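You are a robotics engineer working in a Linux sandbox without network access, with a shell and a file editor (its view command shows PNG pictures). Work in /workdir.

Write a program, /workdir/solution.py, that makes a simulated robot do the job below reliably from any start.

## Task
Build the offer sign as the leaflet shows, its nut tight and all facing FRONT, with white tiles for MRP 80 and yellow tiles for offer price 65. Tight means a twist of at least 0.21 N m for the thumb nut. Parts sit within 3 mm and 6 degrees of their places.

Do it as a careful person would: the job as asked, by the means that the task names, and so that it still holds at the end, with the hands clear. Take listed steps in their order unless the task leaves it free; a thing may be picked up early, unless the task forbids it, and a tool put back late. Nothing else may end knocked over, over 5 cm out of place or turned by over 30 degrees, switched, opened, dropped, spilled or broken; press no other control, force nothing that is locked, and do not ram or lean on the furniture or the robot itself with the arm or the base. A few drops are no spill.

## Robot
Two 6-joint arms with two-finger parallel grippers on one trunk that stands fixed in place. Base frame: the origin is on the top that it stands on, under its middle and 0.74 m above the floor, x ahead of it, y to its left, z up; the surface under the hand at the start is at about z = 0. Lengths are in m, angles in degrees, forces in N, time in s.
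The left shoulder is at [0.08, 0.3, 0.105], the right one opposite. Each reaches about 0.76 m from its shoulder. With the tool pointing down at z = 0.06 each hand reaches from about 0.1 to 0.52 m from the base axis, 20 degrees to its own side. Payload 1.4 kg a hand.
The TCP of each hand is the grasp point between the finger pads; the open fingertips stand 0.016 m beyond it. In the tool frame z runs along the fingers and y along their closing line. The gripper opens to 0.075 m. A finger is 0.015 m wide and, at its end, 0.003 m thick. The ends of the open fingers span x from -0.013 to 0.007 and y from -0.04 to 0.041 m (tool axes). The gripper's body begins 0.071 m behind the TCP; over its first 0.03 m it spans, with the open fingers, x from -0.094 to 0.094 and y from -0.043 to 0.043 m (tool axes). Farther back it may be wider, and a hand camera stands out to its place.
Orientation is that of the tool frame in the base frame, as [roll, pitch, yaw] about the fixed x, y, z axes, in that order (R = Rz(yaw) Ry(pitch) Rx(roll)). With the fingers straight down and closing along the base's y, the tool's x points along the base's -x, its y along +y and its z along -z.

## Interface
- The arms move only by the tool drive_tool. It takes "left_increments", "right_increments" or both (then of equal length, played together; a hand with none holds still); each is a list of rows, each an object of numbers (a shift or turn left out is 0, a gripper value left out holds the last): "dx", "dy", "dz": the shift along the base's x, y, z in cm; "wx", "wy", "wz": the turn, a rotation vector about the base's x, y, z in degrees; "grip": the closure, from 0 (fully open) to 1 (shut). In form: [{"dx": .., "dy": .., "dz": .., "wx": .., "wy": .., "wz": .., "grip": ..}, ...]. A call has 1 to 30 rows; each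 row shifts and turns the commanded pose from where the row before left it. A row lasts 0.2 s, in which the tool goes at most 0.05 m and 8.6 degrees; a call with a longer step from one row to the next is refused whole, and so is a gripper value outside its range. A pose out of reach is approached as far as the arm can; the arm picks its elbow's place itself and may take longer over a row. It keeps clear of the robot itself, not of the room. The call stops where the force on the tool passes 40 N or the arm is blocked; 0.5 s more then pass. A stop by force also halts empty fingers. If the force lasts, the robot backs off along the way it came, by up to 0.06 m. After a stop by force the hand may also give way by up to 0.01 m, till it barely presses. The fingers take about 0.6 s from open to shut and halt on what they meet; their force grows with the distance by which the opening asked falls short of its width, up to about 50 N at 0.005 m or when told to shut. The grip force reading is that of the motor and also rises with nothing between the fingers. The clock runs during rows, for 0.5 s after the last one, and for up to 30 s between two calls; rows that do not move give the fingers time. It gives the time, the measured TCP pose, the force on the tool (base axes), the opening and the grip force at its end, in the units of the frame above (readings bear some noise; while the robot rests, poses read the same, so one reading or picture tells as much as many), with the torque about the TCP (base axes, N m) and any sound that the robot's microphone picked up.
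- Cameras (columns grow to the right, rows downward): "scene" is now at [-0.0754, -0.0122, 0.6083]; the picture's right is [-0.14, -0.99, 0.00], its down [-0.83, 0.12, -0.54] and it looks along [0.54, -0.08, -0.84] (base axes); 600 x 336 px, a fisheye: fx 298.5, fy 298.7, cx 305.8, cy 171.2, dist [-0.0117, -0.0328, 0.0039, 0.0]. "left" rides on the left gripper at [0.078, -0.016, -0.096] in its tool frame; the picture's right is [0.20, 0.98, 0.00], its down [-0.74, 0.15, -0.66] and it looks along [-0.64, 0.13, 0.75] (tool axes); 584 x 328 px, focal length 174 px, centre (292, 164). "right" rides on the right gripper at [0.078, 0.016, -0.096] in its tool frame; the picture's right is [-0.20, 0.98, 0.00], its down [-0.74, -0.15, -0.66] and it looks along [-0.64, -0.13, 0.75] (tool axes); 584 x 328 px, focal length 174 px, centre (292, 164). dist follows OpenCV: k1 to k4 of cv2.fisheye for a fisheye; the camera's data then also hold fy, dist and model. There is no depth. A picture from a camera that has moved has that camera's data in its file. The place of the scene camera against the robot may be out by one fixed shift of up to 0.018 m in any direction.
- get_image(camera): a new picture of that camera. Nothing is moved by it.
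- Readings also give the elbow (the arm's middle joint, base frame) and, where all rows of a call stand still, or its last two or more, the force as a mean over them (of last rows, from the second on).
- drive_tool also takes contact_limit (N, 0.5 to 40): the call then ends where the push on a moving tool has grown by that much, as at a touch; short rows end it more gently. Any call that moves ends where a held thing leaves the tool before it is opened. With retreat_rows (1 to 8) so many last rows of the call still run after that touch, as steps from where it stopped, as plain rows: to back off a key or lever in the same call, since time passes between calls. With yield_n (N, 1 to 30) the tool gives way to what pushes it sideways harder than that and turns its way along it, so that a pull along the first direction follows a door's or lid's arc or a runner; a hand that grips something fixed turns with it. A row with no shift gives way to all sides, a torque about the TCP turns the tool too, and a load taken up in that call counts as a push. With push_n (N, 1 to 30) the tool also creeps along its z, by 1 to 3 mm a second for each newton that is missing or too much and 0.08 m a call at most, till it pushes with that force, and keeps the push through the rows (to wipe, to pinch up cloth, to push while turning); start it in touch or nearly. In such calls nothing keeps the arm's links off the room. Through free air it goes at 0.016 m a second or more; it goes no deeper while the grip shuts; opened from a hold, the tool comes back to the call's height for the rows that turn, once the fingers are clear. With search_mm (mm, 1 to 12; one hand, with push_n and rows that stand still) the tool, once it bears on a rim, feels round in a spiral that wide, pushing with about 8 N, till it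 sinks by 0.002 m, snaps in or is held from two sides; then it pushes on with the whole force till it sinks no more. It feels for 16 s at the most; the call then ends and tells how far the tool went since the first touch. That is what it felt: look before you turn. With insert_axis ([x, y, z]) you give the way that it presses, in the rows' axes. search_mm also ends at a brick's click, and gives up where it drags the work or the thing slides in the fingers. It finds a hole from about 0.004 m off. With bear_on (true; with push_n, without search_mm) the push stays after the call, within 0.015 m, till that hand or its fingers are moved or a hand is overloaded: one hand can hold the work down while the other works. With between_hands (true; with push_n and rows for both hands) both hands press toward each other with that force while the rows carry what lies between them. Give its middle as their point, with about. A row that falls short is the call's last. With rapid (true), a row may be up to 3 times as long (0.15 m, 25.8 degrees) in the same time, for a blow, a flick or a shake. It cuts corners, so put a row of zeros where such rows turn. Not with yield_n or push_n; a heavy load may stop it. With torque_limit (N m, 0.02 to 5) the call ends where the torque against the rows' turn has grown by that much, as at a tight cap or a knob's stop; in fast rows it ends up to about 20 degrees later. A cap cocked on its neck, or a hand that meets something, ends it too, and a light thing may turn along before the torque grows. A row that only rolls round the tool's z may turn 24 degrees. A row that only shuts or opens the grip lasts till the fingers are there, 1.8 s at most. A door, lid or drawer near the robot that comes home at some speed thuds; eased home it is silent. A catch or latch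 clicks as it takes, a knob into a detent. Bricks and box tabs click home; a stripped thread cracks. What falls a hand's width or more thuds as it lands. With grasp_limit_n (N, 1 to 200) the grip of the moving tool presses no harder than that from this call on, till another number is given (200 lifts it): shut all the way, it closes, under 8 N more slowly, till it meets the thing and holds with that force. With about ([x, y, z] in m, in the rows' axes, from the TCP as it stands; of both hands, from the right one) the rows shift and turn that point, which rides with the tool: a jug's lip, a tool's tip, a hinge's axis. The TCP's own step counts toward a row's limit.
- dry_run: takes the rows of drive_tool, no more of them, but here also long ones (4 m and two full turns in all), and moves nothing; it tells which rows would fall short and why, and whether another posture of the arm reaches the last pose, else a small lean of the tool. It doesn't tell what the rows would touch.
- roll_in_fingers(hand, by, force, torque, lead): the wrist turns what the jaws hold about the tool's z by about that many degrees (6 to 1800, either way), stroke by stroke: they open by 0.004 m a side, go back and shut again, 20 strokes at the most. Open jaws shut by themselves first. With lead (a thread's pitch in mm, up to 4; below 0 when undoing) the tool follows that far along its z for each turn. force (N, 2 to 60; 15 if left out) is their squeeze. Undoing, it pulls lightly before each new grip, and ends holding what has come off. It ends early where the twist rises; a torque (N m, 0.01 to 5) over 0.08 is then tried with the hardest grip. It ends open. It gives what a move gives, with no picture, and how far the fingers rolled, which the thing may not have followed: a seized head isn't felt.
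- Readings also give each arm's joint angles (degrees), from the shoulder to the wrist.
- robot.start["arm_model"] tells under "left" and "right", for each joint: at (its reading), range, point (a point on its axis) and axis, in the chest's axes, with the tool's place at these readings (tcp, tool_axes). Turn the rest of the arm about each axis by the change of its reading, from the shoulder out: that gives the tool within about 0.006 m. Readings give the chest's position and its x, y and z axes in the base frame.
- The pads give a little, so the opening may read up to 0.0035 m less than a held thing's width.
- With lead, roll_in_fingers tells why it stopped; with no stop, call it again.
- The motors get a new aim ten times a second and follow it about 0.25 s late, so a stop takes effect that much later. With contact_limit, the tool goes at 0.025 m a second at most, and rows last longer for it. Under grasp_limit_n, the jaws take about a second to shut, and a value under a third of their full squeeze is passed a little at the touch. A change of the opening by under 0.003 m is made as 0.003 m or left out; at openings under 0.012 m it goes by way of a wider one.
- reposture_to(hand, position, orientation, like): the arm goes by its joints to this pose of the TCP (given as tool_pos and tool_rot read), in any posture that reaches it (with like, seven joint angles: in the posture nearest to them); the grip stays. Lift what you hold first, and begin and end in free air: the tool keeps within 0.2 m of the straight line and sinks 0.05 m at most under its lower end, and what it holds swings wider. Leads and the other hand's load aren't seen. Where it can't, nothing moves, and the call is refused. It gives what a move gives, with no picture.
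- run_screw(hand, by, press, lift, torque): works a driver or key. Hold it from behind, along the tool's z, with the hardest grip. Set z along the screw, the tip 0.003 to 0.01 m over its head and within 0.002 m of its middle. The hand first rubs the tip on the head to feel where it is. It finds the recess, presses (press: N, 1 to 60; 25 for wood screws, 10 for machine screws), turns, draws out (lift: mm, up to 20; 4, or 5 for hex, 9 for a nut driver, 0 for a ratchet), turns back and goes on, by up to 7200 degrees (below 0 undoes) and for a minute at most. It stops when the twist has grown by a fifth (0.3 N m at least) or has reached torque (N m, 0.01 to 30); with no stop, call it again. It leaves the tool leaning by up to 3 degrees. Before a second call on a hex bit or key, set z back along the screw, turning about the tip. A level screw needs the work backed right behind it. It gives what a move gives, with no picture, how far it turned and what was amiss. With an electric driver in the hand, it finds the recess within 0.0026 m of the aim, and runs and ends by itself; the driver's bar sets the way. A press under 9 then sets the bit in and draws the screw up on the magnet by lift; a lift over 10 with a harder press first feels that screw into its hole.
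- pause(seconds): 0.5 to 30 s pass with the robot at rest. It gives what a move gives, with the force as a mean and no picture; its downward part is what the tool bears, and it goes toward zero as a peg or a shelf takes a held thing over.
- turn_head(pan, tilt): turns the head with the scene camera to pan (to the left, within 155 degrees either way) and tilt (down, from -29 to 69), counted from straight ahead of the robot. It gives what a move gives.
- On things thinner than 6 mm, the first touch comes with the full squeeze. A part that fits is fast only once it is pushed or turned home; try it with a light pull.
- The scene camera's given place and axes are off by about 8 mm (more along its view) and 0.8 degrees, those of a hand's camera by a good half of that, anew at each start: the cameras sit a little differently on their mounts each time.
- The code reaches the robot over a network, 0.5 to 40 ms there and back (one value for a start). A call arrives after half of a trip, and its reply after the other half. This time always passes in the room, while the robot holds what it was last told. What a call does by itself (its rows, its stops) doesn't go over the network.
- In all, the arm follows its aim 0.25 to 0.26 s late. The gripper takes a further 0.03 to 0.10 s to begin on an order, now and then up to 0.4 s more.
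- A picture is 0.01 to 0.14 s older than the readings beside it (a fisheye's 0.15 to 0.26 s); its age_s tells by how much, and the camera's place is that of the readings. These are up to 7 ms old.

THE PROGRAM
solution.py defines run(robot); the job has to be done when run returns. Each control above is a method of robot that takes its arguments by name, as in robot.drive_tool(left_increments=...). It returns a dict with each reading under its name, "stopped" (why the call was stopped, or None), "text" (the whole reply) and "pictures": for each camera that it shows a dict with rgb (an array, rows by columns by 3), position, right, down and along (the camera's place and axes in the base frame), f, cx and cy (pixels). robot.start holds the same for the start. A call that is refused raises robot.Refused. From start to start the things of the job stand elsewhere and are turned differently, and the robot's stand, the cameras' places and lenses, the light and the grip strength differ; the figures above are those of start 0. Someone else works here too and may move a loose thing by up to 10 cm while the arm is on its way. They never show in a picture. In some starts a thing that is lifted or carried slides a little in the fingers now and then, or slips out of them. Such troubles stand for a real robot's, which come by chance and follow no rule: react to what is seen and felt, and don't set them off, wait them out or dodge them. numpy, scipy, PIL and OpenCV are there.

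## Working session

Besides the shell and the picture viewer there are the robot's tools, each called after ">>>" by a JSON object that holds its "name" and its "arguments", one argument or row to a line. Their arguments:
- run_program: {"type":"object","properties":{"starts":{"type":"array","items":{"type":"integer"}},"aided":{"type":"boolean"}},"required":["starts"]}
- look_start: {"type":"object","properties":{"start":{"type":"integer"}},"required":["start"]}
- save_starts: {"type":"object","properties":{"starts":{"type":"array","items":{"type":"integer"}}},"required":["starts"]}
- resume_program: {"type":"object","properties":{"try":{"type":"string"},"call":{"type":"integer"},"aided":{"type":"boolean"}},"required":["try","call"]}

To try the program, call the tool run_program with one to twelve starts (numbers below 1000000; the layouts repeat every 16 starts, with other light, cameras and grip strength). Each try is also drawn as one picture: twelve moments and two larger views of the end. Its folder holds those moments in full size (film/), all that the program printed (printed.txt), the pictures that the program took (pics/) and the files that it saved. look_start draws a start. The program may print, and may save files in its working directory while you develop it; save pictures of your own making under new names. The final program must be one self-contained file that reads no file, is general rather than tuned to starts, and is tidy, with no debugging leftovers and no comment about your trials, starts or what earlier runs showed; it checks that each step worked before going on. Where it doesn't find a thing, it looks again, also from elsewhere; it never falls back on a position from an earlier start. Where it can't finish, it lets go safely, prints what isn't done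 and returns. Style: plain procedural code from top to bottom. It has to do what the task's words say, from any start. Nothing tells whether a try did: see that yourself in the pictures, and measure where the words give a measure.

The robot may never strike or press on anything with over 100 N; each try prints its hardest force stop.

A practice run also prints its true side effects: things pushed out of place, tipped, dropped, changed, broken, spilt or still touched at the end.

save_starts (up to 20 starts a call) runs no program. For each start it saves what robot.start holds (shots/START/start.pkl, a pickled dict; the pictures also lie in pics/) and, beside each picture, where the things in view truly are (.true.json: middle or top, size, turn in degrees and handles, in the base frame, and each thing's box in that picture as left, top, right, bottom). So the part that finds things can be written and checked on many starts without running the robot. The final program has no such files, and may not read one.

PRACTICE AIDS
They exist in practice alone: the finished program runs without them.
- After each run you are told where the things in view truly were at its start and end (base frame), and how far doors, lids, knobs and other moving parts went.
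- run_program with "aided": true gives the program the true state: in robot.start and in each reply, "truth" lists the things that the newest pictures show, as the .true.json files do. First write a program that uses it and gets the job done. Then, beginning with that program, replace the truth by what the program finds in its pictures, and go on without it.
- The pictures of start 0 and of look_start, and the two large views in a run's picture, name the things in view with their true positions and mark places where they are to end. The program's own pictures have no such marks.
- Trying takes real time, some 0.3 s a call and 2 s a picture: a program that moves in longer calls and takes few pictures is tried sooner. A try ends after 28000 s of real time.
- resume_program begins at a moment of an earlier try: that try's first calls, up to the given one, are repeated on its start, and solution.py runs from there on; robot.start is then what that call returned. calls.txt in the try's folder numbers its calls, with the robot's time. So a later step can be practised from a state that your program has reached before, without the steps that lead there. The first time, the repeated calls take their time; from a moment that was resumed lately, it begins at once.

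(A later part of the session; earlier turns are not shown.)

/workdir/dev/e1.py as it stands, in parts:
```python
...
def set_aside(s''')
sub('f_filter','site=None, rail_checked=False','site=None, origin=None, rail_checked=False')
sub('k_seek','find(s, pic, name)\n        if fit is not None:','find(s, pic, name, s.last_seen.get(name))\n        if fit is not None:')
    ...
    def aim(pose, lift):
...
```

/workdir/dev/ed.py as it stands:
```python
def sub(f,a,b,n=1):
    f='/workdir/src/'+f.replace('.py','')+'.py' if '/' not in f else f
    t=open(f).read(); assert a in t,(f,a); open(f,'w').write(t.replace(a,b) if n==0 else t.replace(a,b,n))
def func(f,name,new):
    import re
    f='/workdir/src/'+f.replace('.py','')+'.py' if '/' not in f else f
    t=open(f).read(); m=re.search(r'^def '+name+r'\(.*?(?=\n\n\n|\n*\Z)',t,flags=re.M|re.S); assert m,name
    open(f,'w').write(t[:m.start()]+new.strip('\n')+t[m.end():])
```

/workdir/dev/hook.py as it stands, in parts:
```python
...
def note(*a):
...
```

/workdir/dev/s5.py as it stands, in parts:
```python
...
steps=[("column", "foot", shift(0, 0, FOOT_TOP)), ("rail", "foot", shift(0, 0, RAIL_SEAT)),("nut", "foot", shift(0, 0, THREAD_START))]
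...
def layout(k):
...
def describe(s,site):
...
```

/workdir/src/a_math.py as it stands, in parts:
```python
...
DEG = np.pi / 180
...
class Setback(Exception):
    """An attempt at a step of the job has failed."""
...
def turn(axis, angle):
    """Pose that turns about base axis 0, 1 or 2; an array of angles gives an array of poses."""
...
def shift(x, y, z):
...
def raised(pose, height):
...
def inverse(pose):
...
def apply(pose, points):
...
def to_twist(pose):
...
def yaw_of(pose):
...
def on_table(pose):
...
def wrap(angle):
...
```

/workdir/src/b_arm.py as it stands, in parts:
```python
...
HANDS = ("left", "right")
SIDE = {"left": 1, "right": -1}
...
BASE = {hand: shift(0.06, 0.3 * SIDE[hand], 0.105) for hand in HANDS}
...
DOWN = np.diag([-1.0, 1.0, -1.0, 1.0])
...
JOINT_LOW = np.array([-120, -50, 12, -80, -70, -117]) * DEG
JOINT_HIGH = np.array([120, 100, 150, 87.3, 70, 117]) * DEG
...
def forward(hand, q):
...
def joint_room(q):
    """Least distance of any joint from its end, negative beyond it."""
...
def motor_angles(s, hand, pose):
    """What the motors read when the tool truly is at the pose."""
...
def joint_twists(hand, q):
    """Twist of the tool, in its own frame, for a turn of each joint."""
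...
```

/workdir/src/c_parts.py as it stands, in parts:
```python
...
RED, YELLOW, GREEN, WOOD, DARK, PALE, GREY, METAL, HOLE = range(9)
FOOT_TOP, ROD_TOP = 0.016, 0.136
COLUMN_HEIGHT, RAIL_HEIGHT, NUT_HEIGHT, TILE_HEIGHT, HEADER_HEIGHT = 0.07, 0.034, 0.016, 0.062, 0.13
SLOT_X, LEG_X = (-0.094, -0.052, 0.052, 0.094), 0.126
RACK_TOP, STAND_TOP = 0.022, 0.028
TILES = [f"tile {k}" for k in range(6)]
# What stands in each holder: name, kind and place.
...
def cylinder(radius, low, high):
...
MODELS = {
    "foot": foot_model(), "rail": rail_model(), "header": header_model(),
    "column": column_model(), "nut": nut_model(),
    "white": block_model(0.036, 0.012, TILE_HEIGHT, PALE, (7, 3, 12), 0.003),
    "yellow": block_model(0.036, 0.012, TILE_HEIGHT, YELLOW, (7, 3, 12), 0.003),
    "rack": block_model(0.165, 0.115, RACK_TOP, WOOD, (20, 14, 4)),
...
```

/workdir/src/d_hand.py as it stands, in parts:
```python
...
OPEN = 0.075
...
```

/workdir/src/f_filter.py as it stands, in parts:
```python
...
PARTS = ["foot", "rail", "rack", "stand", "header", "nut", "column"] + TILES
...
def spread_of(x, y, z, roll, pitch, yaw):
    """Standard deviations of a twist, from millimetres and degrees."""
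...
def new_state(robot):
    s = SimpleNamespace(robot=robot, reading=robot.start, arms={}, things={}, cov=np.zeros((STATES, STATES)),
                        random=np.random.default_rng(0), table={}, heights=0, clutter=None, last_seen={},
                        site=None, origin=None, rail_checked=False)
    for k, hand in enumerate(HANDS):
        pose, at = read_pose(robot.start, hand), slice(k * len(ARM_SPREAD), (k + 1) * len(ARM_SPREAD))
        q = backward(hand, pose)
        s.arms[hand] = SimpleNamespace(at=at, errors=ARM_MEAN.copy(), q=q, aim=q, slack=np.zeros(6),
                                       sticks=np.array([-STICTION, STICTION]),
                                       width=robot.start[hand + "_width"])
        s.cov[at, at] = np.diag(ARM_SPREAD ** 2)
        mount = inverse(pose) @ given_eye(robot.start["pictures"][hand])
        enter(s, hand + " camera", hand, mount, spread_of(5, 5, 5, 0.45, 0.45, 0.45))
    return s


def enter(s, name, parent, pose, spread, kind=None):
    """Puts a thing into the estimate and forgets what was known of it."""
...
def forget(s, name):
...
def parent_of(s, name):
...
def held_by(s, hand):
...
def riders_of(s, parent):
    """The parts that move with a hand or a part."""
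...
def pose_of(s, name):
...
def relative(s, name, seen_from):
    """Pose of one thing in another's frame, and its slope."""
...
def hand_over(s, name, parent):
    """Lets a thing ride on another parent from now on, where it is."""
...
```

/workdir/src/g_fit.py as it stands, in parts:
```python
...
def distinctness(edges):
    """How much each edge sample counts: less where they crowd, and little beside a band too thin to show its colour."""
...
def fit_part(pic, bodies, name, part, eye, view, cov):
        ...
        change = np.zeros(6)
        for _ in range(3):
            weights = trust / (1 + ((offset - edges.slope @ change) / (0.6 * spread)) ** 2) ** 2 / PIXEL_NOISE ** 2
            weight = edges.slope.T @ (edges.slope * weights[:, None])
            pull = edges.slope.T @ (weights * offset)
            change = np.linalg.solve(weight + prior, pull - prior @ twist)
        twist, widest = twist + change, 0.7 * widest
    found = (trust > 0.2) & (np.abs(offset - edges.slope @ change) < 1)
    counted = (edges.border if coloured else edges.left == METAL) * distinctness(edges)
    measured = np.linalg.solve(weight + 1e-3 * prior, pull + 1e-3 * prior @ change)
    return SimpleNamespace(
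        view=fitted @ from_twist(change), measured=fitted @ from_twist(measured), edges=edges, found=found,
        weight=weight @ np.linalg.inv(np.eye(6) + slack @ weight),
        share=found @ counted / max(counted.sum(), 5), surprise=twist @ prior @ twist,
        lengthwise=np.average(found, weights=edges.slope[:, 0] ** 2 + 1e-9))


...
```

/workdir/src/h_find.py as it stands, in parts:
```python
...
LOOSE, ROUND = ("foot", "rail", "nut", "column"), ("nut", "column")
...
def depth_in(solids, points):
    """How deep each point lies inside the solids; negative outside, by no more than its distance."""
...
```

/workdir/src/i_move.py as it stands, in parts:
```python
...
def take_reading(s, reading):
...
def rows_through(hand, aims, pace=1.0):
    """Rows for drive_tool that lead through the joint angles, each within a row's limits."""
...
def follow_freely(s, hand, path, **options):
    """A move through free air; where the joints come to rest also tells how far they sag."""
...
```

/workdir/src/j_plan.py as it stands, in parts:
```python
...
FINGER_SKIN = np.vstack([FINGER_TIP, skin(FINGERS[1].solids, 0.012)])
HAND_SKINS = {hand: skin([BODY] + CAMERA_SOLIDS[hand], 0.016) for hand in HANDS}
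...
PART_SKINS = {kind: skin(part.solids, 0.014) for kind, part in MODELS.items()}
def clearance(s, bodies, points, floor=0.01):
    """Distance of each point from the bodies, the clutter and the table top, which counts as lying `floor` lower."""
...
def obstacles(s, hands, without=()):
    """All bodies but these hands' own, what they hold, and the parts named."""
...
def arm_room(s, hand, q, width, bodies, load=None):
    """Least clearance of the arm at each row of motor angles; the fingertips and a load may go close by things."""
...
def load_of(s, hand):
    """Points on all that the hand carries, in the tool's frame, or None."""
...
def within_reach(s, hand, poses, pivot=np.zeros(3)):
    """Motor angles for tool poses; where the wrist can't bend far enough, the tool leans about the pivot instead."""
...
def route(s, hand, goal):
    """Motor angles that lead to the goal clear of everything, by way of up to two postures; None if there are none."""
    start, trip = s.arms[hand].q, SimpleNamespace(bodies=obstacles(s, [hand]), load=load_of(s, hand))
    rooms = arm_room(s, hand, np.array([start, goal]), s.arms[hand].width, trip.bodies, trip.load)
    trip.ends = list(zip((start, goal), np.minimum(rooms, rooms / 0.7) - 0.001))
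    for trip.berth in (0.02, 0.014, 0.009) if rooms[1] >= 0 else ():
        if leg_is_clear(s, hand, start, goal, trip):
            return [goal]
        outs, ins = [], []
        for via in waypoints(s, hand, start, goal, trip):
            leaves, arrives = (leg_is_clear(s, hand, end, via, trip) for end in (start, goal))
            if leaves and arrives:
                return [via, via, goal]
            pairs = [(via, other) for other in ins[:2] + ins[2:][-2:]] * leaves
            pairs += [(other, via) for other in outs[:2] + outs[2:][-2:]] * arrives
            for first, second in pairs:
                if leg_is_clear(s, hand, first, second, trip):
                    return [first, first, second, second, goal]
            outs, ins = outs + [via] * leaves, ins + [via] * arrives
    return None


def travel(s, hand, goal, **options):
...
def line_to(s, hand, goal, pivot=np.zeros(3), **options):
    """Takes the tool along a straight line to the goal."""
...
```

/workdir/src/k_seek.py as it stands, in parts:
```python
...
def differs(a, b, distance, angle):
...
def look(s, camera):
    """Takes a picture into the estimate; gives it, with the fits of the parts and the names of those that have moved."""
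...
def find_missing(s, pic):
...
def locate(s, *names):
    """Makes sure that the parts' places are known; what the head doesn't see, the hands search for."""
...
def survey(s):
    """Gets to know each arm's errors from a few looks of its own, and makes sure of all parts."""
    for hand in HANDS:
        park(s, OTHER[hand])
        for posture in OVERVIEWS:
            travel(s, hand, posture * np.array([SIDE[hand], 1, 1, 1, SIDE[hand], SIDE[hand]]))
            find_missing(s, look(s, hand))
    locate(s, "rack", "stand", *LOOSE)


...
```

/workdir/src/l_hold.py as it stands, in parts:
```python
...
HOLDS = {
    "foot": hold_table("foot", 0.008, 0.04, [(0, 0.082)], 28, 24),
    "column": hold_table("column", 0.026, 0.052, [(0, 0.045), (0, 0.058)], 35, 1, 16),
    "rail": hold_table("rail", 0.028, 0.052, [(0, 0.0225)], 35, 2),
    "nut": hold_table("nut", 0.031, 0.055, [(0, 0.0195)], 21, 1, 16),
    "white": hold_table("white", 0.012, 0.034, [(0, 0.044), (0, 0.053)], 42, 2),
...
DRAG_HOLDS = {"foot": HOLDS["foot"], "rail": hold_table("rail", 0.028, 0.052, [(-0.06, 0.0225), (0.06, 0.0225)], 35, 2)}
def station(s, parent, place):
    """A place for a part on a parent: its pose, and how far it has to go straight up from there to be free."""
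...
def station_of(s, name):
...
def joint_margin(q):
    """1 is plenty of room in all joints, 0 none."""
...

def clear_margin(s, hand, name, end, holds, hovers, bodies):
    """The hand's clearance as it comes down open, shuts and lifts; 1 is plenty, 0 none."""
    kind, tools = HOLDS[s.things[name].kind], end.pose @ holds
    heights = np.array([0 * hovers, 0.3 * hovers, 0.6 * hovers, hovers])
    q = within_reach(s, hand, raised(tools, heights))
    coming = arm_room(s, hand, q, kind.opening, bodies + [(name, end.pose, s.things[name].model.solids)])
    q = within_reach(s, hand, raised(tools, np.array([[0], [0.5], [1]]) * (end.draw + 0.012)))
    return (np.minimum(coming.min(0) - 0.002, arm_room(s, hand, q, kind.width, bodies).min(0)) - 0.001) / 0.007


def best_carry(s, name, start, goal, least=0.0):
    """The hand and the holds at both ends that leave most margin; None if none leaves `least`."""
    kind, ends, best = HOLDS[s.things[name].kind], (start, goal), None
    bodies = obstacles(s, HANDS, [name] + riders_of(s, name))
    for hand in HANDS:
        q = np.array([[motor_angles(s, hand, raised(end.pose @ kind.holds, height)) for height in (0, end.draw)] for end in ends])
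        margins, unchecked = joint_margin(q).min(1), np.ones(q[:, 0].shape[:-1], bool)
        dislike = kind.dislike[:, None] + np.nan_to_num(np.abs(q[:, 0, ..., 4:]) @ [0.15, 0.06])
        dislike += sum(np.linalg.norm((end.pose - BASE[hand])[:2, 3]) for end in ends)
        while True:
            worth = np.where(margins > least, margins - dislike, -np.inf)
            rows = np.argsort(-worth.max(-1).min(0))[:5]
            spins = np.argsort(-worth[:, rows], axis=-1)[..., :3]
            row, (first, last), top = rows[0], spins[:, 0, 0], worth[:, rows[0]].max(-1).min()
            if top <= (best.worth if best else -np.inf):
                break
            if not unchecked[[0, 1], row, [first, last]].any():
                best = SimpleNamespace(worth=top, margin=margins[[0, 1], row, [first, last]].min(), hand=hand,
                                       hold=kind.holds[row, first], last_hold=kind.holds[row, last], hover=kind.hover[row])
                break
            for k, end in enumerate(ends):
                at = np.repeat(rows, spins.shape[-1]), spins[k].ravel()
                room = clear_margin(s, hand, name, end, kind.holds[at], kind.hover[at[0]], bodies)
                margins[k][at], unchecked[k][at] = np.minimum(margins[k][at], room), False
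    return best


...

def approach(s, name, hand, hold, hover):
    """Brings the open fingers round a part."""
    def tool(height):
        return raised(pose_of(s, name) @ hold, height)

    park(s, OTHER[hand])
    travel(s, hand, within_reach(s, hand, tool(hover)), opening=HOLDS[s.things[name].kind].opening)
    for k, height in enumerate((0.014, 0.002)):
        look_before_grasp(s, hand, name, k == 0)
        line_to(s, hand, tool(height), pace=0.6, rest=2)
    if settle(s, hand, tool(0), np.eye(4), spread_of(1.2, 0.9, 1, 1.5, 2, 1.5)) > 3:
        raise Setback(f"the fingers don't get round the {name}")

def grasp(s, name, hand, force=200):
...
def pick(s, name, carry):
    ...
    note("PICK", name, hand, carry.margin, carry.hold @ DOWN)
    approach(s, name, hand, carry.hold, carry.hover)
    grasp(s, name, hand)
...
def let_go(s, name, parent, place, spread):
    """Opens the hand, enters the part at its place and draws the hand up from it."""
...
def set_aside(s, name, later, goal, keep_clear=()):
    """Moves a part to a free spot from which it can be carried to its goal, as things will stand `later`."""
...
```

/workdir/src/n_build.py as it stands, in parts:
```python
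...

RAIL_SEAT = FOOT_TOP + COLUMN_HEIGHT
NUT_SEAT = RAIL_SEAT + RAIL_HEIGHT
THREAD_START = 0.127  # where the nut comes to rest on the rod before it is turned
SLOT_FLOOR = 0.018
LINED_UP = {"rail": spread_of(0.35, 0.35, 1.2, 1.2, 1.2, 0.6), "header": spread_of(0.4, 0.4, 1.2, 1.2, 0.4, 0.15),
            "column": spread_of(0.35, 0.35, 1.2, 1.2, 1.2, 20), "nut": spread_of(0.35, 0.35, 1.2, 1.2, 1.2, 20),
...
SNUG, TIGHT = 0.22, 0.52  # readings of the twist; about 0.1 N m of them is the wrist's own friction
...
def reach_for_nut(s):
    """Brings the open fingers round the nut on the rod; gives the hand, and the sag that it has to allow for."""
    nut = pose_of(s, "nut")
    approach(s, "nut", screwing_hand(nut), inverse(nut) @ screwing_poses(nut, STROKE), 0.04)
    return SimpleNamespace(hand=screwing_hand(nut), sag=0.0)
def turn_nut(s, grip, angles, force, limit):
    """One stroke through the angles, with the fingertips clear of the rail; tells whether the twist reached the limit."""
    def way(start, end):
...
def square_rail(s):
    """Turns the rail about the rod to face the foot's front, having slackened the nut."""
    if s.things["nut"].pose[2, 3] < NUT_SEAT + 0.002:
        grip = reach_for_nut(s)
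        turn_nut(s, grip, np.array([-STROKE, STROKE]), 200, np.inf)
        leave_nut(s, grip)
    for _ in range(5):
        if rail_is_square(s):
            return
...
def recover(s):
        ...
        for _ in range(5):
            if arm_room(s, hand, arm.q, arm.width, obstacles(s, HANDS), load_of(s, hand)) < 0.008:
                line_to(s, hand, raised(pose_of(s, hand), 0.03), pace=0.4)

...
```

View /workdir/v/a.png

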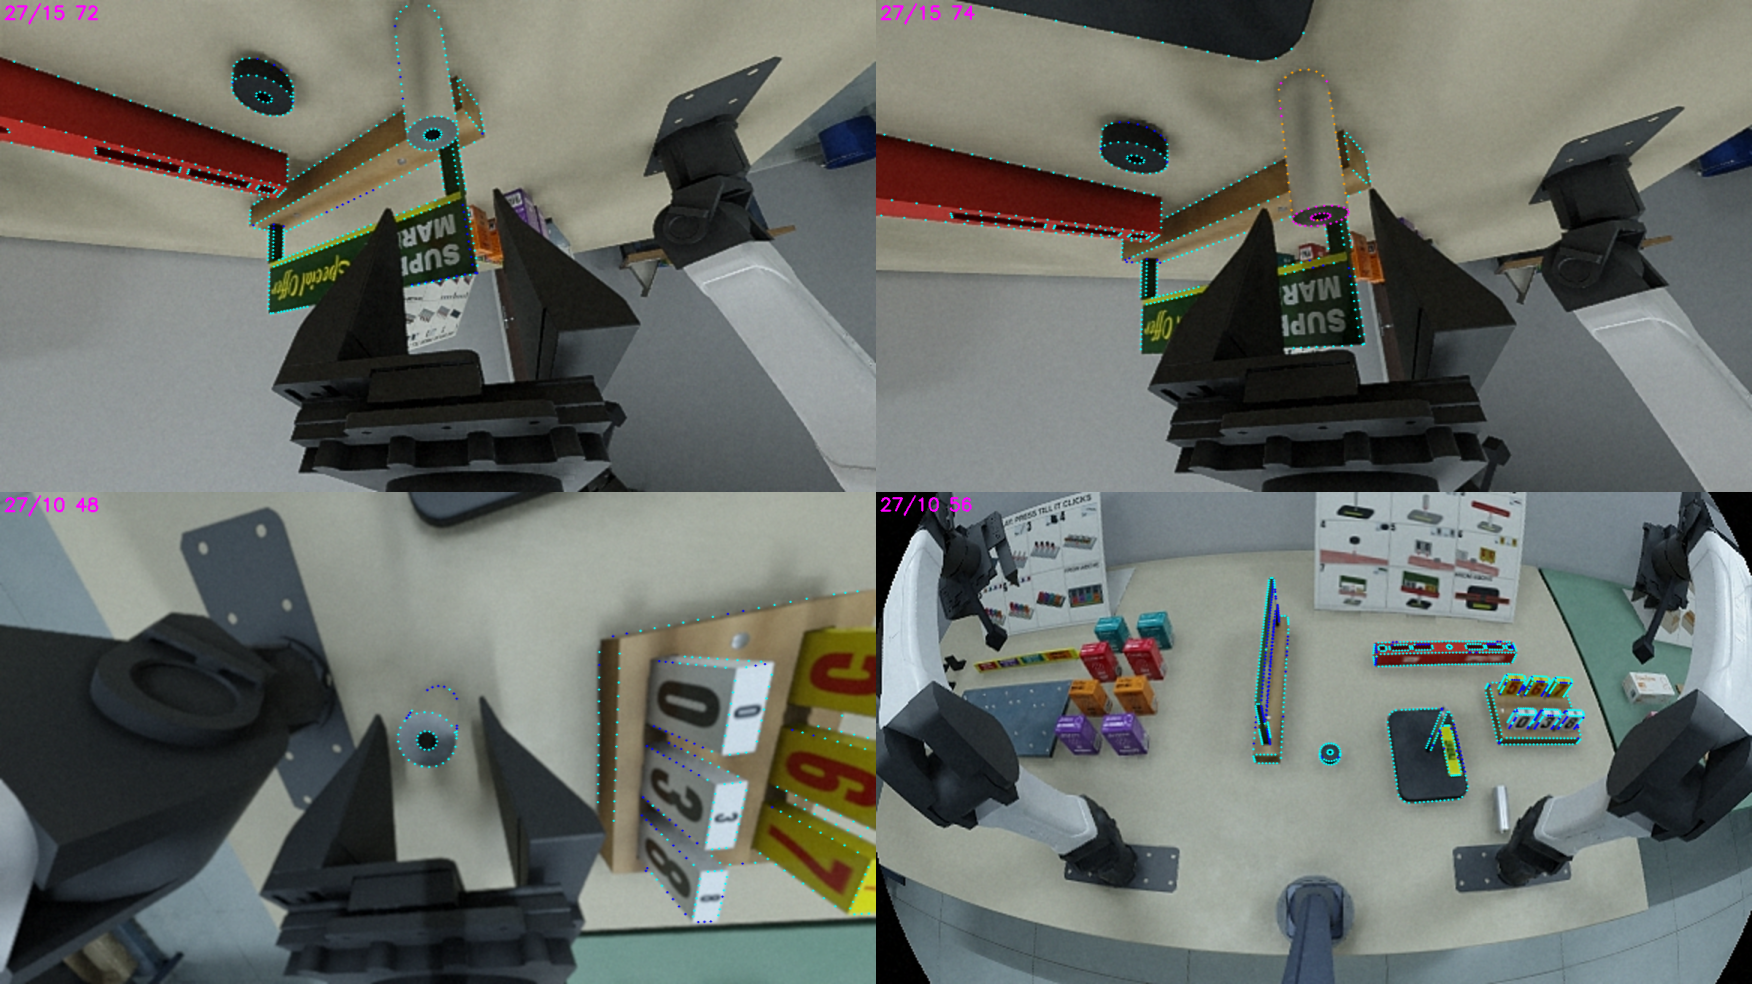

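```bash
cd /workdir/dev; cp -r ../src src_w7; python - <<'E'
from ed import *
# column: its shiny top may mirror something dark
sub('g_fit','''    counted = (edges.border if coloured else edges.left == METAL) * distinctness(edges)
''','''    metal = edges.left == METAL
    telling = [edges.border] * int(coloured) + [metal] * int(not coloured or name == "column" and metal.sum() >= 20)
    counted = np.array(telling) * distinctness(edges)
''')
sub('g_fit','share=found @ counted / max(counted.sum(), 5),','share=(counted @ found / np.maximum(counted.sum(1), 5)).max(),')
func('i_move','drive','''
def drive(s, hand, aims, pace=1.0, rest=1, opening=None, retries=2, **options):
    """Commands the joint angles one after the other. Where the wrist meets its end, it goes on from there."""
    arm, load = s.arms[hand], held_by(s, hand)
    aims = np.array([arm.aim] + [np.clip(aim, JOINT_LOW - 0.5 * DEG, JOINT_HIGH + 0.5 * DEG) for aim in aims])
    rows = rows_through(hand, aims, pace) + [{} for _ in range(rest)]
    if opening is not None:
        rows[0]["grip"] = float(1 - opening / OPEN)
    for first in range(0, len(rows), 30):
        take_reading(s, s.robot.drive_tool(**{hand + "_increments": rows[first:first + 30]}, **options))
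        trouble = s.reading["stopped"] or ("out of reach" in s.reading["text"] and "out of reach")
        if trouble:
            arm.aim = arm.q + arm.sticks.mean(0)
        if load and arm.width < 0.003:
            forget(s, load)
            raise Setback(f"the {load} slipped out")
        if "joint 4 at its end" in s.reading["text"] and arm.q[3] > 0 and retries and not s.reading["stopped"]:
            arm.aim[3] = JOINT_HIGH[3] + 1.5 * DEG
            gaps = np.linalg.norm(aims - arm.q, axis=1)
            leg = np.argmin(gaps[:-1] + gaps[1:] - np.linalg.norm(np.diff(aims, axis=0), axis=1))
            return drive(s, hand, aims[leg + 1:], pace, rest, opening, retries - 1, **options)
        if trouble:
            raise Setback(f"the {hand} arm stopped: {trouble}")
    arm.aim = aims[-1]
''')
sub('j_plan','for trip.berth in (0.02, 0.014, 0.009) if','for trip.berth in (0.02, 0.014, 0.011, 0.009, 0.007) if')
sub('k_seek','''            travel(s, hand, posture * np.array([SIDE[hand], 1, 1, 1, SIDE[hand], SIDE[hand]]))
            find_missing(s, look(s, hand))
''','''            path = route(s, hand, posture * np.array([SIDE[hand], 1, 1, 1, SIDE[hand], SIDE[hand]]))
            if path is not None:
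                follow_freely(s, hand, path)
                find_missing(s, look(s, hand))
''')
# holds carry their own opening
sub('l_hold','def clear_margin(s, hand, name, end, holds, hovers, bodies):','def clear_margin(s, hand, name, end, kind, at, bodies):')
sub('l_hold','''    kind, tools = HOLDS[s.things[name].kind], end.pose @ holds
''','''    tools, hovers = end.pose @ kind.holds[at], kind.hover[at[0]]
''')
sub('l_hold','room = clear_margin(s, hand, name, end, kind.holds[at], kind.hover[at[0]], bodies)','room = clear_margin(s, hand, name, end, kind, at, bodies)')
sub('l_hold','hold=kind.holds[row, first], last_hold=kind.holds[row, last], hover=kind.hover[row])','kind=kind, hold=kind.holds[row, first], last_hold=kind.holds[row, last],\n                                       hover=kind.hover[row])')
sub('l_hold','def approach(s, name, hand, hold, hover):','def approach(s, name, hand, hold, hover, opening):')
sub('l_hold','opening=HOLDS[s.things[name].kind].opening)\n    for k','opening=opening)\n    for k')
sub('l_hold','approach(s, name, hand, carry.hold, carry.hover)','approach(s, name, hand, carry.hold, carry.hover, carry.kind.opening)')
sub('n_build','screwing_poses(nut, STROKE), 0.04)','screwing_poses(nut, STROKE), 0.04, HOLDS["nut"].opening)')
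E
cat > /workdir/src/m_site.py <<'E'
from l_hold import *
# ---------------------------------------------------------------- where to build
# The arms reach over the rod only in a narrow ring, and only with the rail pointing roughly their way.

STROKE = 75 * DEG  # the nut is turned from this far to one side to as far to the other
FINGERTIP_RISE = 0.006  # over the nut's underside, while it is turned
NEAR_YAW = 4 * DEG


def level_path(start, end):
    move, angle = (end - start)[:2, 3], wrap(yaw_of(end) - yaw_of(start))
    t = np.linspace(0, 1, int(max(np.linalg.norm(move) / 0.02, abs(angle) / (10 * DEG))) + 2)
    return shift(t * move[0], t * move[1], 0) @ start @ turn(2, t * angle)


def turned_like(pose, other):
    return shift(*np.moveaxis(pose[..., :3, 3], -1, 0)) @ turn(2, yaw_of(other))


def in_the_way(s, path, berth=0.012):
    skins = {name: apply(pose_of(s, name), PART_SKINS[name]) for name in LOOSE[1:] if parent_of(s, name) == "table"}
    return [name for name, points in skins.items()
            if depth_in(MODELS["foot"].solids[:1], apply(inverse(path), points * [1, 1, 0] + 0.01 * Z)).max() > -berth]


def keeps_clear(s, path):
    """Whether the foot, along this path, keeps off all that isn't to be moved."""
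    room = clearance(s, obstacles(s, HANDS, PARTS[:2] + list(ROUND)), apply(path, PART_SKINS["foot"][::2]), floor=1).min(-1)
    return room.min() > min(0.012, room[0] - 0.002)


def as_built(s, site, steps):
    """A copy of the estimate with the foot at the site and the steps done."""
    things = {name: SimpleNamespace(**vars(thing)) for name, thing in s.things.items()}
    things["foot"].pose = site
    for name, parent, seat in steps:
        things[name].parent, things[name].pose = parent, seat
    return SimpleNamespace(**{**vars(s), "things": things})


def screwing_hand(site):
    return min(HANDS, key=lambda hand: np.linalg.norm((site - BASE[hand])[:2, 3]))


def screwing_poses(nut, angles):
    """Tool poses round the nut, at these angles from the arm's own plane."""
    outward = (nut - BASE[screwing_hand(nut)])[:2, 3]
    return shift(*nut[:3, 3] + (FINGERTIP_RISE + 0.016) * Z) @ turn(2, np.arctan2(outward[1], outward[0]) + angles) @ DOWN


def screwing_margin(s, site):
    hand, strokes = screwing_hand(site), screwing_poses(raised(site, THREAD_START), np.linspace(-STROKE, STROKE, 7))
    margin = joint_margin(motor_angles(s, hand, strokes)).min()
    if margin <= 0:
        return margin
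    q = within_reach(s, hand, raised(strokes, np.array([[0], [0.04]])))
    return min(margin, arm_room(s, hand, q, HOLDS["nut"].opening, obstacles(s, HANDS, LOOSE)).min() / 0.015 - 0.4)


def carry_cost(carry):
    return 2 * (1 - carry.margin) ** 2 + 0.2 * (carry.margin - carry.worth) if carry else np.inf


def building_cost(s, site, steps, blocking, budget):
    """What speaks against building at the site: tight margins and extra moves; infinite beyond the budget."""
    t, total = as_built(s, site, steps), 0.0
    for name, parent, seat in reversed(steps):
        goal, cost = station(t, parent, seat), np.inf
        least = max(1 - np.sqrt(max(budget - total, 0) / 2), 0.1)
        if name not in blocking:
            t.things[name] = s.things[name]
            cost = carry_cost(best_carry(t, name, station_of(t, name), goal, least))
        if name in LOOSE and cost > 0.8:
            cost = min(cost, carry_cost(best_carry(t, name, goal, goal, least)) + 0.6 * (name not in blocking))
        total += cost
        if total == np.inf:
            break
        if name in blocking:
            del t.things[name]
    return total


def choose_site(s, steps):
    """The pose of the foot at which the whole sign is built with least trouble."""
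    start, count = pose_of(s, "foot"), 1200
    former = start if s.site is None else s.site
    bases = np.array([BASE[hand] for hand in HANDS])[s.random.integers(2, size=count)]
    sites = bases @ turn(2, s.random.uniform(-1.9, 1.9, count)) @ shift(s.random.uniform(0.18, 0.3, count), 0, -bases[:, 2, 3])
    sites = np.concatenate([[start, former, turned_like(former, start)], turned_like(sites[:250], start),
                            sites[250:] @ turn(2, s.random.uniform(-np.pi, np.pi, count - 250))])
    sign = as_built(s, np.eye(4), steps)
    points = np.vstack([apply(pose_of(sign, name), PART_SKINS[name][::3]) for name in ("foot", "rail", "header")])
    rooms, options = clearance(s, obstacles(s, [], LOOSE), apply(sites, points), floor=1).min(-1), []
    for k in np.flatnonzero(rooms > np.r_[0.005, 0.012, 0.012, np.full(count, 0.018)]):
        path, margin = level_path(start, sites[k]), screwing_margin(s, sites[k])
        if margin > 0 and keeps_clear(s, path):
            angle = abs(wrap(yaw_of(sites[k]) - yaw_of(start)))
            blocking = in_the_way(s, path, 0.012 + 0.015 * (angle > DEG)) if k else []
            effort = (0.4 + 2 * np.linalg.norm((sites[k] - start)[:2, 3])) * (k > 0) + (0.4 + 0.5 * angle) * (angle > DEG)
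            options.append((effort + 0.6 * len(blocking) + (1 - margin) ** 2, k, blocking))
    best, best_cost = None, 9.0
    for effort, k, blocking in sorted(options):
        cost = effort + building_cost(s, sites[k], steps, blocking, best_cost - effort - 1) if effort + 1.3 < best_cost else np.inf
        if cost < best_cost:
            best, best_cost = sites[k], cost
            note("site", k, best, effort, cost, blocking)
    if best is None:
        raise Setback("there is no place to build the sign")
    return best


# ---------------------------------------------------------------- moving the foot
# It is too heavy to carry. It is slid by its rod, and turned by a push near one end of a long edge.

FOOT_LIFT = 13.5  # newtons of the foot's weight that the hand takes while it slides
STIFFNESS = np.array([80, 80, 80, 10, 10, 10])  # of the joints, N m a radian
PUSH_X, PIVOT_X, EDGE_Y = 0.053, 0.07, 0.0546  # pushed at PUSH_X, the foot turns about a point on the other side
PUSH_GAP = 0.008


def push_table(end, edge):
    """Poses of the shut fingers just off that end of that long edge of the foot."""
    finger, holds, dislikes = FINGER_SKIN + [0, 0.002, 0], [], []
    points = np.vstack([finger, finger * [1, -1, 1], HAND_SKINS["left"], HAND_SKINS["right"]])
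    for yaw in np.arange(24) * 15 * DEG:
        for lean in np.array([-24, -12, 0, 12, 24]) * DEG:
            hold = turn(2, yaw) @ turn(1, lean) @ DOWN
            hand = apply(hold, points)
            hand, hold = hand + (0.004 - hand[:, 2].min()) * Z, raised(hold, 0.004 - hand[:, 2].min())
            first = hand[np.argmin(edge * hand[:, 1] + 10 * np.maximum(hand[:, 2] - FOOT_TOP, 0))]
            move = np.array([end * PUSH_X, edge * (EDGE_Y + PUSH_GAP), first[2]]) - first
            if np.linalg.norm((hand + move)[:, :2], axis=1).min() > 0.03:
                holds.append([shift(*move) @ hold])
                dislikes.append(0.5 * abs(lean))
    return SimpleNamespace(width=0.004, opening=0.004, holds=np.array(holds), dislike=np.array(dislikes),
                           hover=np.full(len(holds), 0.05))


PUSH_HOLDS = {(end, edge): push_table(end, edge) for end in (-1, 1) for edge in (-1, 1)}


def force_lead(hand, q, force):
    """By how much the joints' command has to lead them for the tool to exert the force."""
    return force @ forward(hand, q)[:3, :3] @ joint_twists(hand, q)[:3] / STIFFNESS


def pressing_aim(s, hand, pose, force):
    arm, q = s.arms[hand], motor_angles(s, hand, pose)
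    if np.isnan(q).any():
        raise Setback("a pose is out of reach")
    lead = arm.sticks.mean(0) + np.diff(arm.sticks, axis=0)[0] / 2 * np.clip((q - arm.q) / (0.5 * DEG), -1, 1)
    return q + lead + force_lead(hand, q, force)


def ease_off(s, hand):
    arm = s.arms[hand]
    drive(s, hand, [arm.aim + share * (arm.q + arm.sticks.mean(0) - arm.aim) for share in (0.25, 0.5, 0.75)], pace=0.25)


def best_drag(s, name, kind, path, force=np.zeros(3)):
    """The hand and the hold with most margin all along the path; None if there is none.

    The force, in the part's frame, is what the hand will have to exert.
    """
    bodies, options = obstacles(s, HANDS, [name] + riders_of(s, name)), []
    for hand in HANDS:
        q = motor_angles(s, hand, path[:, None] @ kind.holds[:, 0])
        margins = joint_margin(q).min(0)
        dislike = kind.dislike + np.nan_to_num(np.abs(q[..., 4:]) @ [0.3, 0.06]).max(0)
        dislike = dislike + np.linalg.norm((path - BASE[hand])[:, :2, 3], axis=1).max() * 2
        rows = np.argsort(dislike - margins)[:30]
        rooms = [clear_margin(s, hand, name, station(s, "table", pose), kind, (rows, 0), bodies)
                 for pose in path[[0, len(path) // 2, -1]]]
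        for row, margin in zip(rows, np.minimum(margins[rows], np.min(rooms, 0))):
            if margin > 0.3 and joint_room(q[-1, row] + force_lead(hand, q[-1, row], path[-1, :3, :3] @ force)) > 0:
                options.append(SimpleNamespace(worth=margin - dislike[row], hand=hand, kind=kind, path=path, force=force,
                                               hold=kind.holds[row, 0], hover=kind.hover[row]))
    return max(options, key=lambda drag: drag.worth, default=None)


def take_for_drag(s, name, goal):
    """Grips a part that is to be moved level toward the goal; gives the hand and how far this one hold will do."""
    path = level_path(pose_of(s, name), goal)
    while (drag := best_drag(s, name, DRAG_HOLDS[name], path)) is None:
        if len(path) < 4:
            raise Setback(f"no hand can shift the {name}")
        path = path[:len(path) * 2 // 3]
    note("SLIDE", drag.hand, drag.hold @ DOWN, path[-1])
    approach(s, name, drag.hand, drag.hold, drag.hover, drag.kind.opening)
    grasp(s, name, drag.hand)
    hand_over(s, name, drag.hand)
    return drag.hand, path[-1]


def let_go_of_foot(s):
    let_go(s, "foot", "table", on_table(pose_of(s, "foot")), spread_of(4, 4, 0.1, 0.05, 0.05, 8))


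def slide_foot(s, goal):
    """Takes most of the foot's weight by its rod and slides it toward the goal."""
    hand, end = take_for_drag(s, "foot", goal)
    hold, lag, path = relative(s, hand, "foot")[0], np.zeros(3), level_path(pose_of(s, "foot"), end)
    drive(s, hand, [pressing_aim(s, hand, path[0] @ hold, share * FOOT_LIFT * Z) for share in (0.3, 0.6, 0.8, 1)], pace=0.25)
    for k in [*range(1, len(path) - 1), -1, -1, -1, -1]:
        drive(s, hand, [pressing_aim(s, hand, shift(*lag) @ path[k] @ hold, FOOT_LIFT * Z)], pace=0.25)
        lag += 0.5 * (path[k] - pose_of(s, "foot"))[:3, 3] * [1, 1, 0]
        note("slid", hand, s, k, inverse(path[k]) @ pose_of(s, "foot"), lag * 1e3)
        if np.linalg.norm(lag) > 0.03 or k < 0 and not differs(pose_of(s, "foot"), end, 0.004, 2 * DEG):
            break
    ease_off(s, hand)
    let_go_of_foot(s)
    look(s, hand)
    note("foot", "foot", s, inverse(end) @ pose_of(s, "foot"))


def best_push(s, angle):
    """The push that turns the foot by the angle, or part of it, with least in its way; None if there is none."""
    start, options = pose_of(s, "foot"), []
    for step in np.unique(np.clip(angle, -np.array([40, 25, 12]) * DEG, np.array([40, 25, 12]) * DEG)):
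        for edge in (-1, 1):
            end = -edge * int(np.sign(angle))
            pivot = shift(-end * PIVOT_X, 0, 0)
            path = start @ pivot @ turn(2, np.linspace(0, step, 9)) @ inverse(pivot)
            if keeps_clear(s, path):
                blocking = in_the_way(s, path, 0.02)
                t = SimpleNamespace(**{**vars(s), "things": {k: v for k, v in s.things.items() if k not in blocking}})
                push = best_drag(t, "foot", PUSH_HOLDS[end, edge], path, -12.0 * edge * Y)
                if push is not None:
                    push.worth += 3 * abs(step) - 2 * len(blocking) - 10 * np.linalg.norm((path[-1] - s.site)[:2, 3])
                    options.append((push, blocking))
    return max(options, key=lambda option: option[0].worth, default=(None, []))


def push_foot(s, push):
    """Leads the shut fingers along the arc of the pushed edge, pressing harder till the foot follows."""
    hand, inward, force = push.hand, push.force / np.linalg.norm(push.force), 0.0
    note("PUSH", hand, push.hold @ DOWN, inverse(push.path[0]) @ push.path[-1])
    approach(s, "foot", hand, push.hold, push.hover, push.kind.opening)
    path = pose_of(s, "foot") @ inverse(push.path[0]) @ push.path
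    tools, done = path @ shift(*(PUSH_GAP + 0.002) * inward) @ push.hold, 0
    stride = np.linalg.norm((tools[1] - tools[0])[:3, 3])
    for _ in range(25):
        k = min(done + int(0.008 / stride) + 1, len(path) - 1)
        normal = path[k, :3, :3] @ inward
        drive(s, hand, [pressing_aim(s, hand, tools[k], force * normal)], pace=0.25, rest=2)
        behind = (tools - pose_of(s, hand))[:, :3, 3] @ normal
        done, force = np.abs(behind).argmin(), force + min(200 * behind[k], 2.5)
        note("pushed", hand, s, k, done, force, (tools[k] - pose_of(s, hand))[:3, 3] * 1e3)
        if behind[-1] < 0.0015 or force > 20:
            break
    ease_off(s, hand)
    enter(s, "foot", "table", path[done], spread_of(8, 8, 0.1, 0.05, 0.05, 6))
    line_to(s, hand, raised(shift(*-0.008 * normal) @ pose_of(s, hand), 0.004), pace=0.5)
    line_to(s, hand, raised(pose_of(s, hand), 0.05), pace=0.6, rest=2)
    look(s, hand)
    note("foot", "foot", s, inverse(path[-1]) @ pose_of(s, "foot"))


def clear_path(s, steps, blocking, path):
    """Sets the blocking parts aside, off this path of the foot and off its way on to the site."""
    yard = [("yard", pose, [cylinder(0.09, 0, 0.02)]) for pose in [*path, *level_path(path[-1], s.site)]]
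    for k, (name, parent, seat) in enumerate(steps):
        if name in blocking:
            later = as_built(s, s.site, steps[:k])
            set_aside(s, name, later, station(later, parent, seat), yard)
            locate(s, *LOOSE)


def place_foot(s, steps):
    """Chooses where to build and brings the foot there, a push or a slide at a time."""
    s.site = choose_site(s, steps)
    for _ in range(20):
        if foot_is_placed(s):
            return
        foot = pose_of(s, "foot")
        angle, path = wrap(yaw_of(s.site) - yaw_of(foot)), level_path(foot, turned_like(s.site, foot))
        push, blocking = best_push(s, angle) if abs(angle) > NEAR_YAW else (None, [])
        if push is None and not (differs(foot, path[-1], 0.008, 1) and keeps_clear(s, path)):
            break
        if push is None:
            blocking = in_the_way(s, path)
        if blocking:
            clear_path(s, steps, blocking, push.path if push else path)
        elif push:
            push_foot(s, push)
        else:
            slide_foot(s, path[-1])
        locate(s, *LOOSE)
        if not blocking and not differs(pose_of(s, "foot"), s.site, 1, 3 * NEAR_YAW):
            s.site = choose_site(s, steps)
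    raise Setback("the foot stays short of its place")


def foot_is_placed(s):
    return s.site is not None and not differs(pose_of(s, "foot"), s.site, 0.008, NEAR_YAW)
E
python - <<'E'
from ed import *
sub('n_build','''RAIL_SEAT = FOOT_TOP + COLUMN_HEIGHT
NUT_SEAT = RAIL_SEAT + RAIL_HEIGHT
THREAD_START = 0.127  # where the nut comes to rest on the rod before it is turned
SLOT_FLOOR = 0.018
''','')
sub('c_parts','RACK_TOP, STAND_TOP = 0.022, 0.028\n','''RACK_TOP, STAND_TOP, SLOT_FLOOR = 0.022, 0.028, 0.018
RAIL_SEAT = FOOT_TOP + COLUMN_HEIGHT
NUT_SEAT = RAIL_SEAT + RAIL_HEIGHT
THREAD_START = 0.127  # where the nut comes to rest on the rod before it is turned
''')
sub('n_build','''    grip = reach_for_nut(s)
    for _ in range(22):
        if turn_nut(s, grip, np.linspace(STROKE, -STROKE, 4), 20, SNUG):
            break
''','''    grip = reach_for_nut(s)
    for _ in range(22):
        s.nut_snug = s.nut_snug or turn_nut(s, grip, np.linspace(STROKE, -STROKE, 4), 20, SNUG)
''')
sub('n_build','''        grip = reach_for_nut(s)
        turn_nut(s, grip, np.array([-STROKE, STROKE]), 200, np.inf)
''','''        grip, s.nut_snug = reach_for_nut(s), False
        turn_nut(s, grip, np.array([-STROKE, STROKE]), 200, np.inf)
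''')
sub('n_build','''NUT_SEAT + 0.002:
        raise Setback("the nut isn't''','''NUT_SEAT + 0.002:
        s.nut_snug = False
        raise Setback("the nut isn't''')
sub('f_filter','rail_checked=False)','rail_checked=False, nut_snug=False)')
sub('n_build','''            if arm_room(s, hand, arm.q, arm.width, obstacles(s, HANDS), load_of(s, hand)) < 0.008:
''','''            cramped = arm_room(s, hand, arm.q, arm.width, obstacles(s, HANDS), load_of(s, hand)) < 0.008
            if cramped and pose_of(s, hand)[2, 3] < 0.27:
''')
E
cat > s6.py <<'E'
from s5 import *
print({k:len(v.holds) for k,v in PUSH_HOLDS.items()})
for k in map(int,sys.argv[1].split(',')):
    s=layout(k); t0=time.time(); start=pose_of(s,'foot')
    s.site=site=choose_site(s,steps); out=f"{k} {(to_twist(start)*U)[[0,1,5]].round()} -> {(to_twist(site)*U)[[0,1,5]].round()} {time.time()-t0:.0f}s"
    out+=describe(s,site)+'\n    '
    for _ in range(10):
        foot=pose_of(s,'foot'); angle=wrap(yaw_of(site)-yaw_of(foot))
        if abs(angle)<NEAR_YAW: break
        push,blocking=best_push(s,angle)
        if push is None:
            out+=' slide'+str(in_the_way(s,level_path(foot,turned_like(site,foot))))
            if not differs(foot,turned_like(site,foot),0.008,1): out+=' STUCK'; break
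            s.things['foot'].pose=turned_like(site,foot); continue
        for n in blocking: del s.things[n]
        s.things['foot'].pose=push.path[-1]; out+=f" {push.hand[0]}{blocking or ''}{(to_twist(push.path[-1])*U)[[0,1,5]].round()}"
    print(out,f'{time.time()-t0:.0f}s',flush=True)
E
(python s6.py 0,1,2,3,4,5,6,7 > /tmp/a1 2>&1 & python s6.py 8,9,10,11,12,13,14,15 > /tmp/a2 2>&1; wait); cat /tmp/a1 /tmp/a2
```

```text
{(-1, -1): 46, (-1, 1): 46, (1, -1): 46, (1, 1): 46}
0 [ 274. -118.  -17.] -> [ 219. -103.  -85.] 7s col:l1.0/35 rai:r1.0/7 nut:r1.0/7 til:r1.0/14 til:r0.9/21 til:r1.0/14 til:r1.0/28 hea:l1.0/28
     r[303. -80. -57.] r[271. -91. -85.] 14s
1 [ 305.  -68. -108.] -> [ 220.  -78. -108.] 4s col:r1.0/35 rai:r1.0/7 nut:l1.0/14 til:r1.0/14 til:r1.0/28 til:r1.0/7 til:r1.0/14 hea:l1.0/28
     5s
2 [ 148. -109.  173.] -> [ 157.  -88. -125.] 3s col:r1.0/35 rai:r1.0/7 nut:r0.9/21 til:r1.0/14 til:r1.0/7 til:r1.0/14 til:r1.0/21 hea:l1.0/35
     r[ 137.  -62. -147.] r[ 119.  -43. -125.] 8s
3 [ 165. -127. -155.] -> [153. -97.  85.] 6s col:l1.0/21 rai:r1.0/7 * nut:r1.0/7 til:r1.0/21 til:r1.0/14 til:r1.0/7 til:r1.0/7 hea:r0.9/42
     slide[] r[ 159. -127. -180.] slide[] r[ 146. -127.  155.] r[ 154. -115.  143.] r[ 144. -125.  131.] slide[] r[ 141. -106.  119.] slide[] slide[] STUCK 30s
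4 [ 250. -135.  134.] -> [ 250. -139. -106.] 5s col:l1.0/35 * rai:r1.0/7 nut:r1.0/7 til:r1.0/14 til:r0.9/14 til:r1.0/14 til:r1.0/21 hea:l1.0/42
     r[ 229. -178.  174.] r[ 229. -193. -174.] slide[] r[ 229.  -96. -134.] r[ 259. -113. -106.] 17s
5 [349. -65. 176.] -> [156. -28. -71.] 4s col:l1.0/35 * rai:r1.0/7 nut:l1.0/7 til:r1.0/14 til:r1.0/35 til:r1.0/14 til:r1.0/14 hea:l1.0/21
     r[ 348.  -50. -172.] r[ 352.  -65. -160.] r['column'][ 321.  -28. -120.] r[368. -36. -80.] r[358. -39. -71.] 12s
6 [ 286.   32. -171.] -> [237. 102. -85.] 3s col:l1.0/35 * rai:l1.0/7 * nut:l1.0/7 til:l1.0/28 til:l1.0/14 til:r1.0/21 til:r1.0/14 hea:l1.0/28
     l[ 263.   74. -131.] l[307.  57. -91.] l[301.  56. -85.] 7s
7 [166.  52.  90.] -> [191.  75. -76.] 5s col:l1.0/35 * rai:l1.0/7 nut:l1.0/7 til:r1.0/35 til:r1.0/28 til:r1.0/14 til:r1.0/14 hea:l1.0/21
     l[151.  54.  78.] l[165.  49.  66.] l[131.  82.  26.] l[136.  69.  14.] slide['nut'] l['nut'][196. 123. -26.] l[161.  90. -66.] l[150.  86. -76.] 12s
{(-1, -1): 46, (-1, 1): 46, (1, -1): 46, (1, 1): 46}
8 [283.   6.   3.] -> [184. -84. -86.] 4s col:l1.0/21 * rai:r1.0/7 nut:l1.0/14 til:r1.0/14 til:r0.9/7 til:r1.0/14 til:r1.0/21 hea:l1.0/28
     l[269. -40. -37.] r[229. -66. -77.] r[218. -67. -86.] 13s
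9 [420. -21. 177.] -> [ 281. -111. -101.] 5s col:r1.0/35 rai:r1.0/7 * nut:r1.0/7 til:r0.3/7 til:r1.0/28 til:r1.0/14 til:r1.0/14 hea:l1.0/42
     r[ 415.    9. -158.] l[ 447.  -27. -118.] slide['rail', 'nut'] r['nut'][ 262. -104. -101.] 12s
10 [ 254. -202.  -12.] -> [ 288. -184.  -12.] 6s col:r0.7/21 rai:r1.0/7 nut:r1.0/7 til:r1.0/14 til:r1.0/14 til:r1.0/14 til:r0.6/7 hea:r1.0/35
     7s
11 [ 320. -145.   82.] -> [ 191. -120.   82.] 6s col:r1.0/21 rai:r1.0/7 * nut:r1.0/7 til:r1.0/28 til:r1.0/14 til:r1.0/7 til:r1.0/7 hea:r1.0/35
     9s
12 [210.  82. 142.] -> [ 157.  -88. -125.] 3s col:r1.0/35 rai:r1.0/7 nut:r1.0/14 til:r1.0/14 til:r1.0/7 til:r1.0/14 til:r1.0/21 hea:l1.0/35
     l[ 195.   36. -178.] r[ 213.   -8. -138.] r[ 225.  -18. -125.] 16s
13 [210.   8. -59.] -> [210.   8. -59.] 5s col:l1.0/35 rai:r1.0/14 nut:l1.0/7 til:r1.0/21 til:r0.7/42 til:r1.0/21 til:r1.0/14 hea:l1.0/21
     5s
14 [ 342. -166.   14.] -> [ 219. -103.  -85.] 7s col:r1.0/28 rai:l1.0/21 nut:r1.0/7 til:r1.0/14 til:r1.0/21 til:r1.0/14 til:r1.0/28 hea:l1.0/28
     r[ 344. -180.    2.] slide['rail', 'column'] r['rail', 'column'][ 204. -149.  -38.] r[ 245. -123.  -78.] r[ 237. -125.  -85.] 18s
15 [ 279. -180.  -78.] -> [ 286. -160.  -78.] 8s col:r1.0/35 rai:r1.0/7 nut:r1.0/7 til:r0.8/14 til:r1.0/28 til:r0.6/14 til:r0.4/0 hea:l1.0/42
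     9s
```

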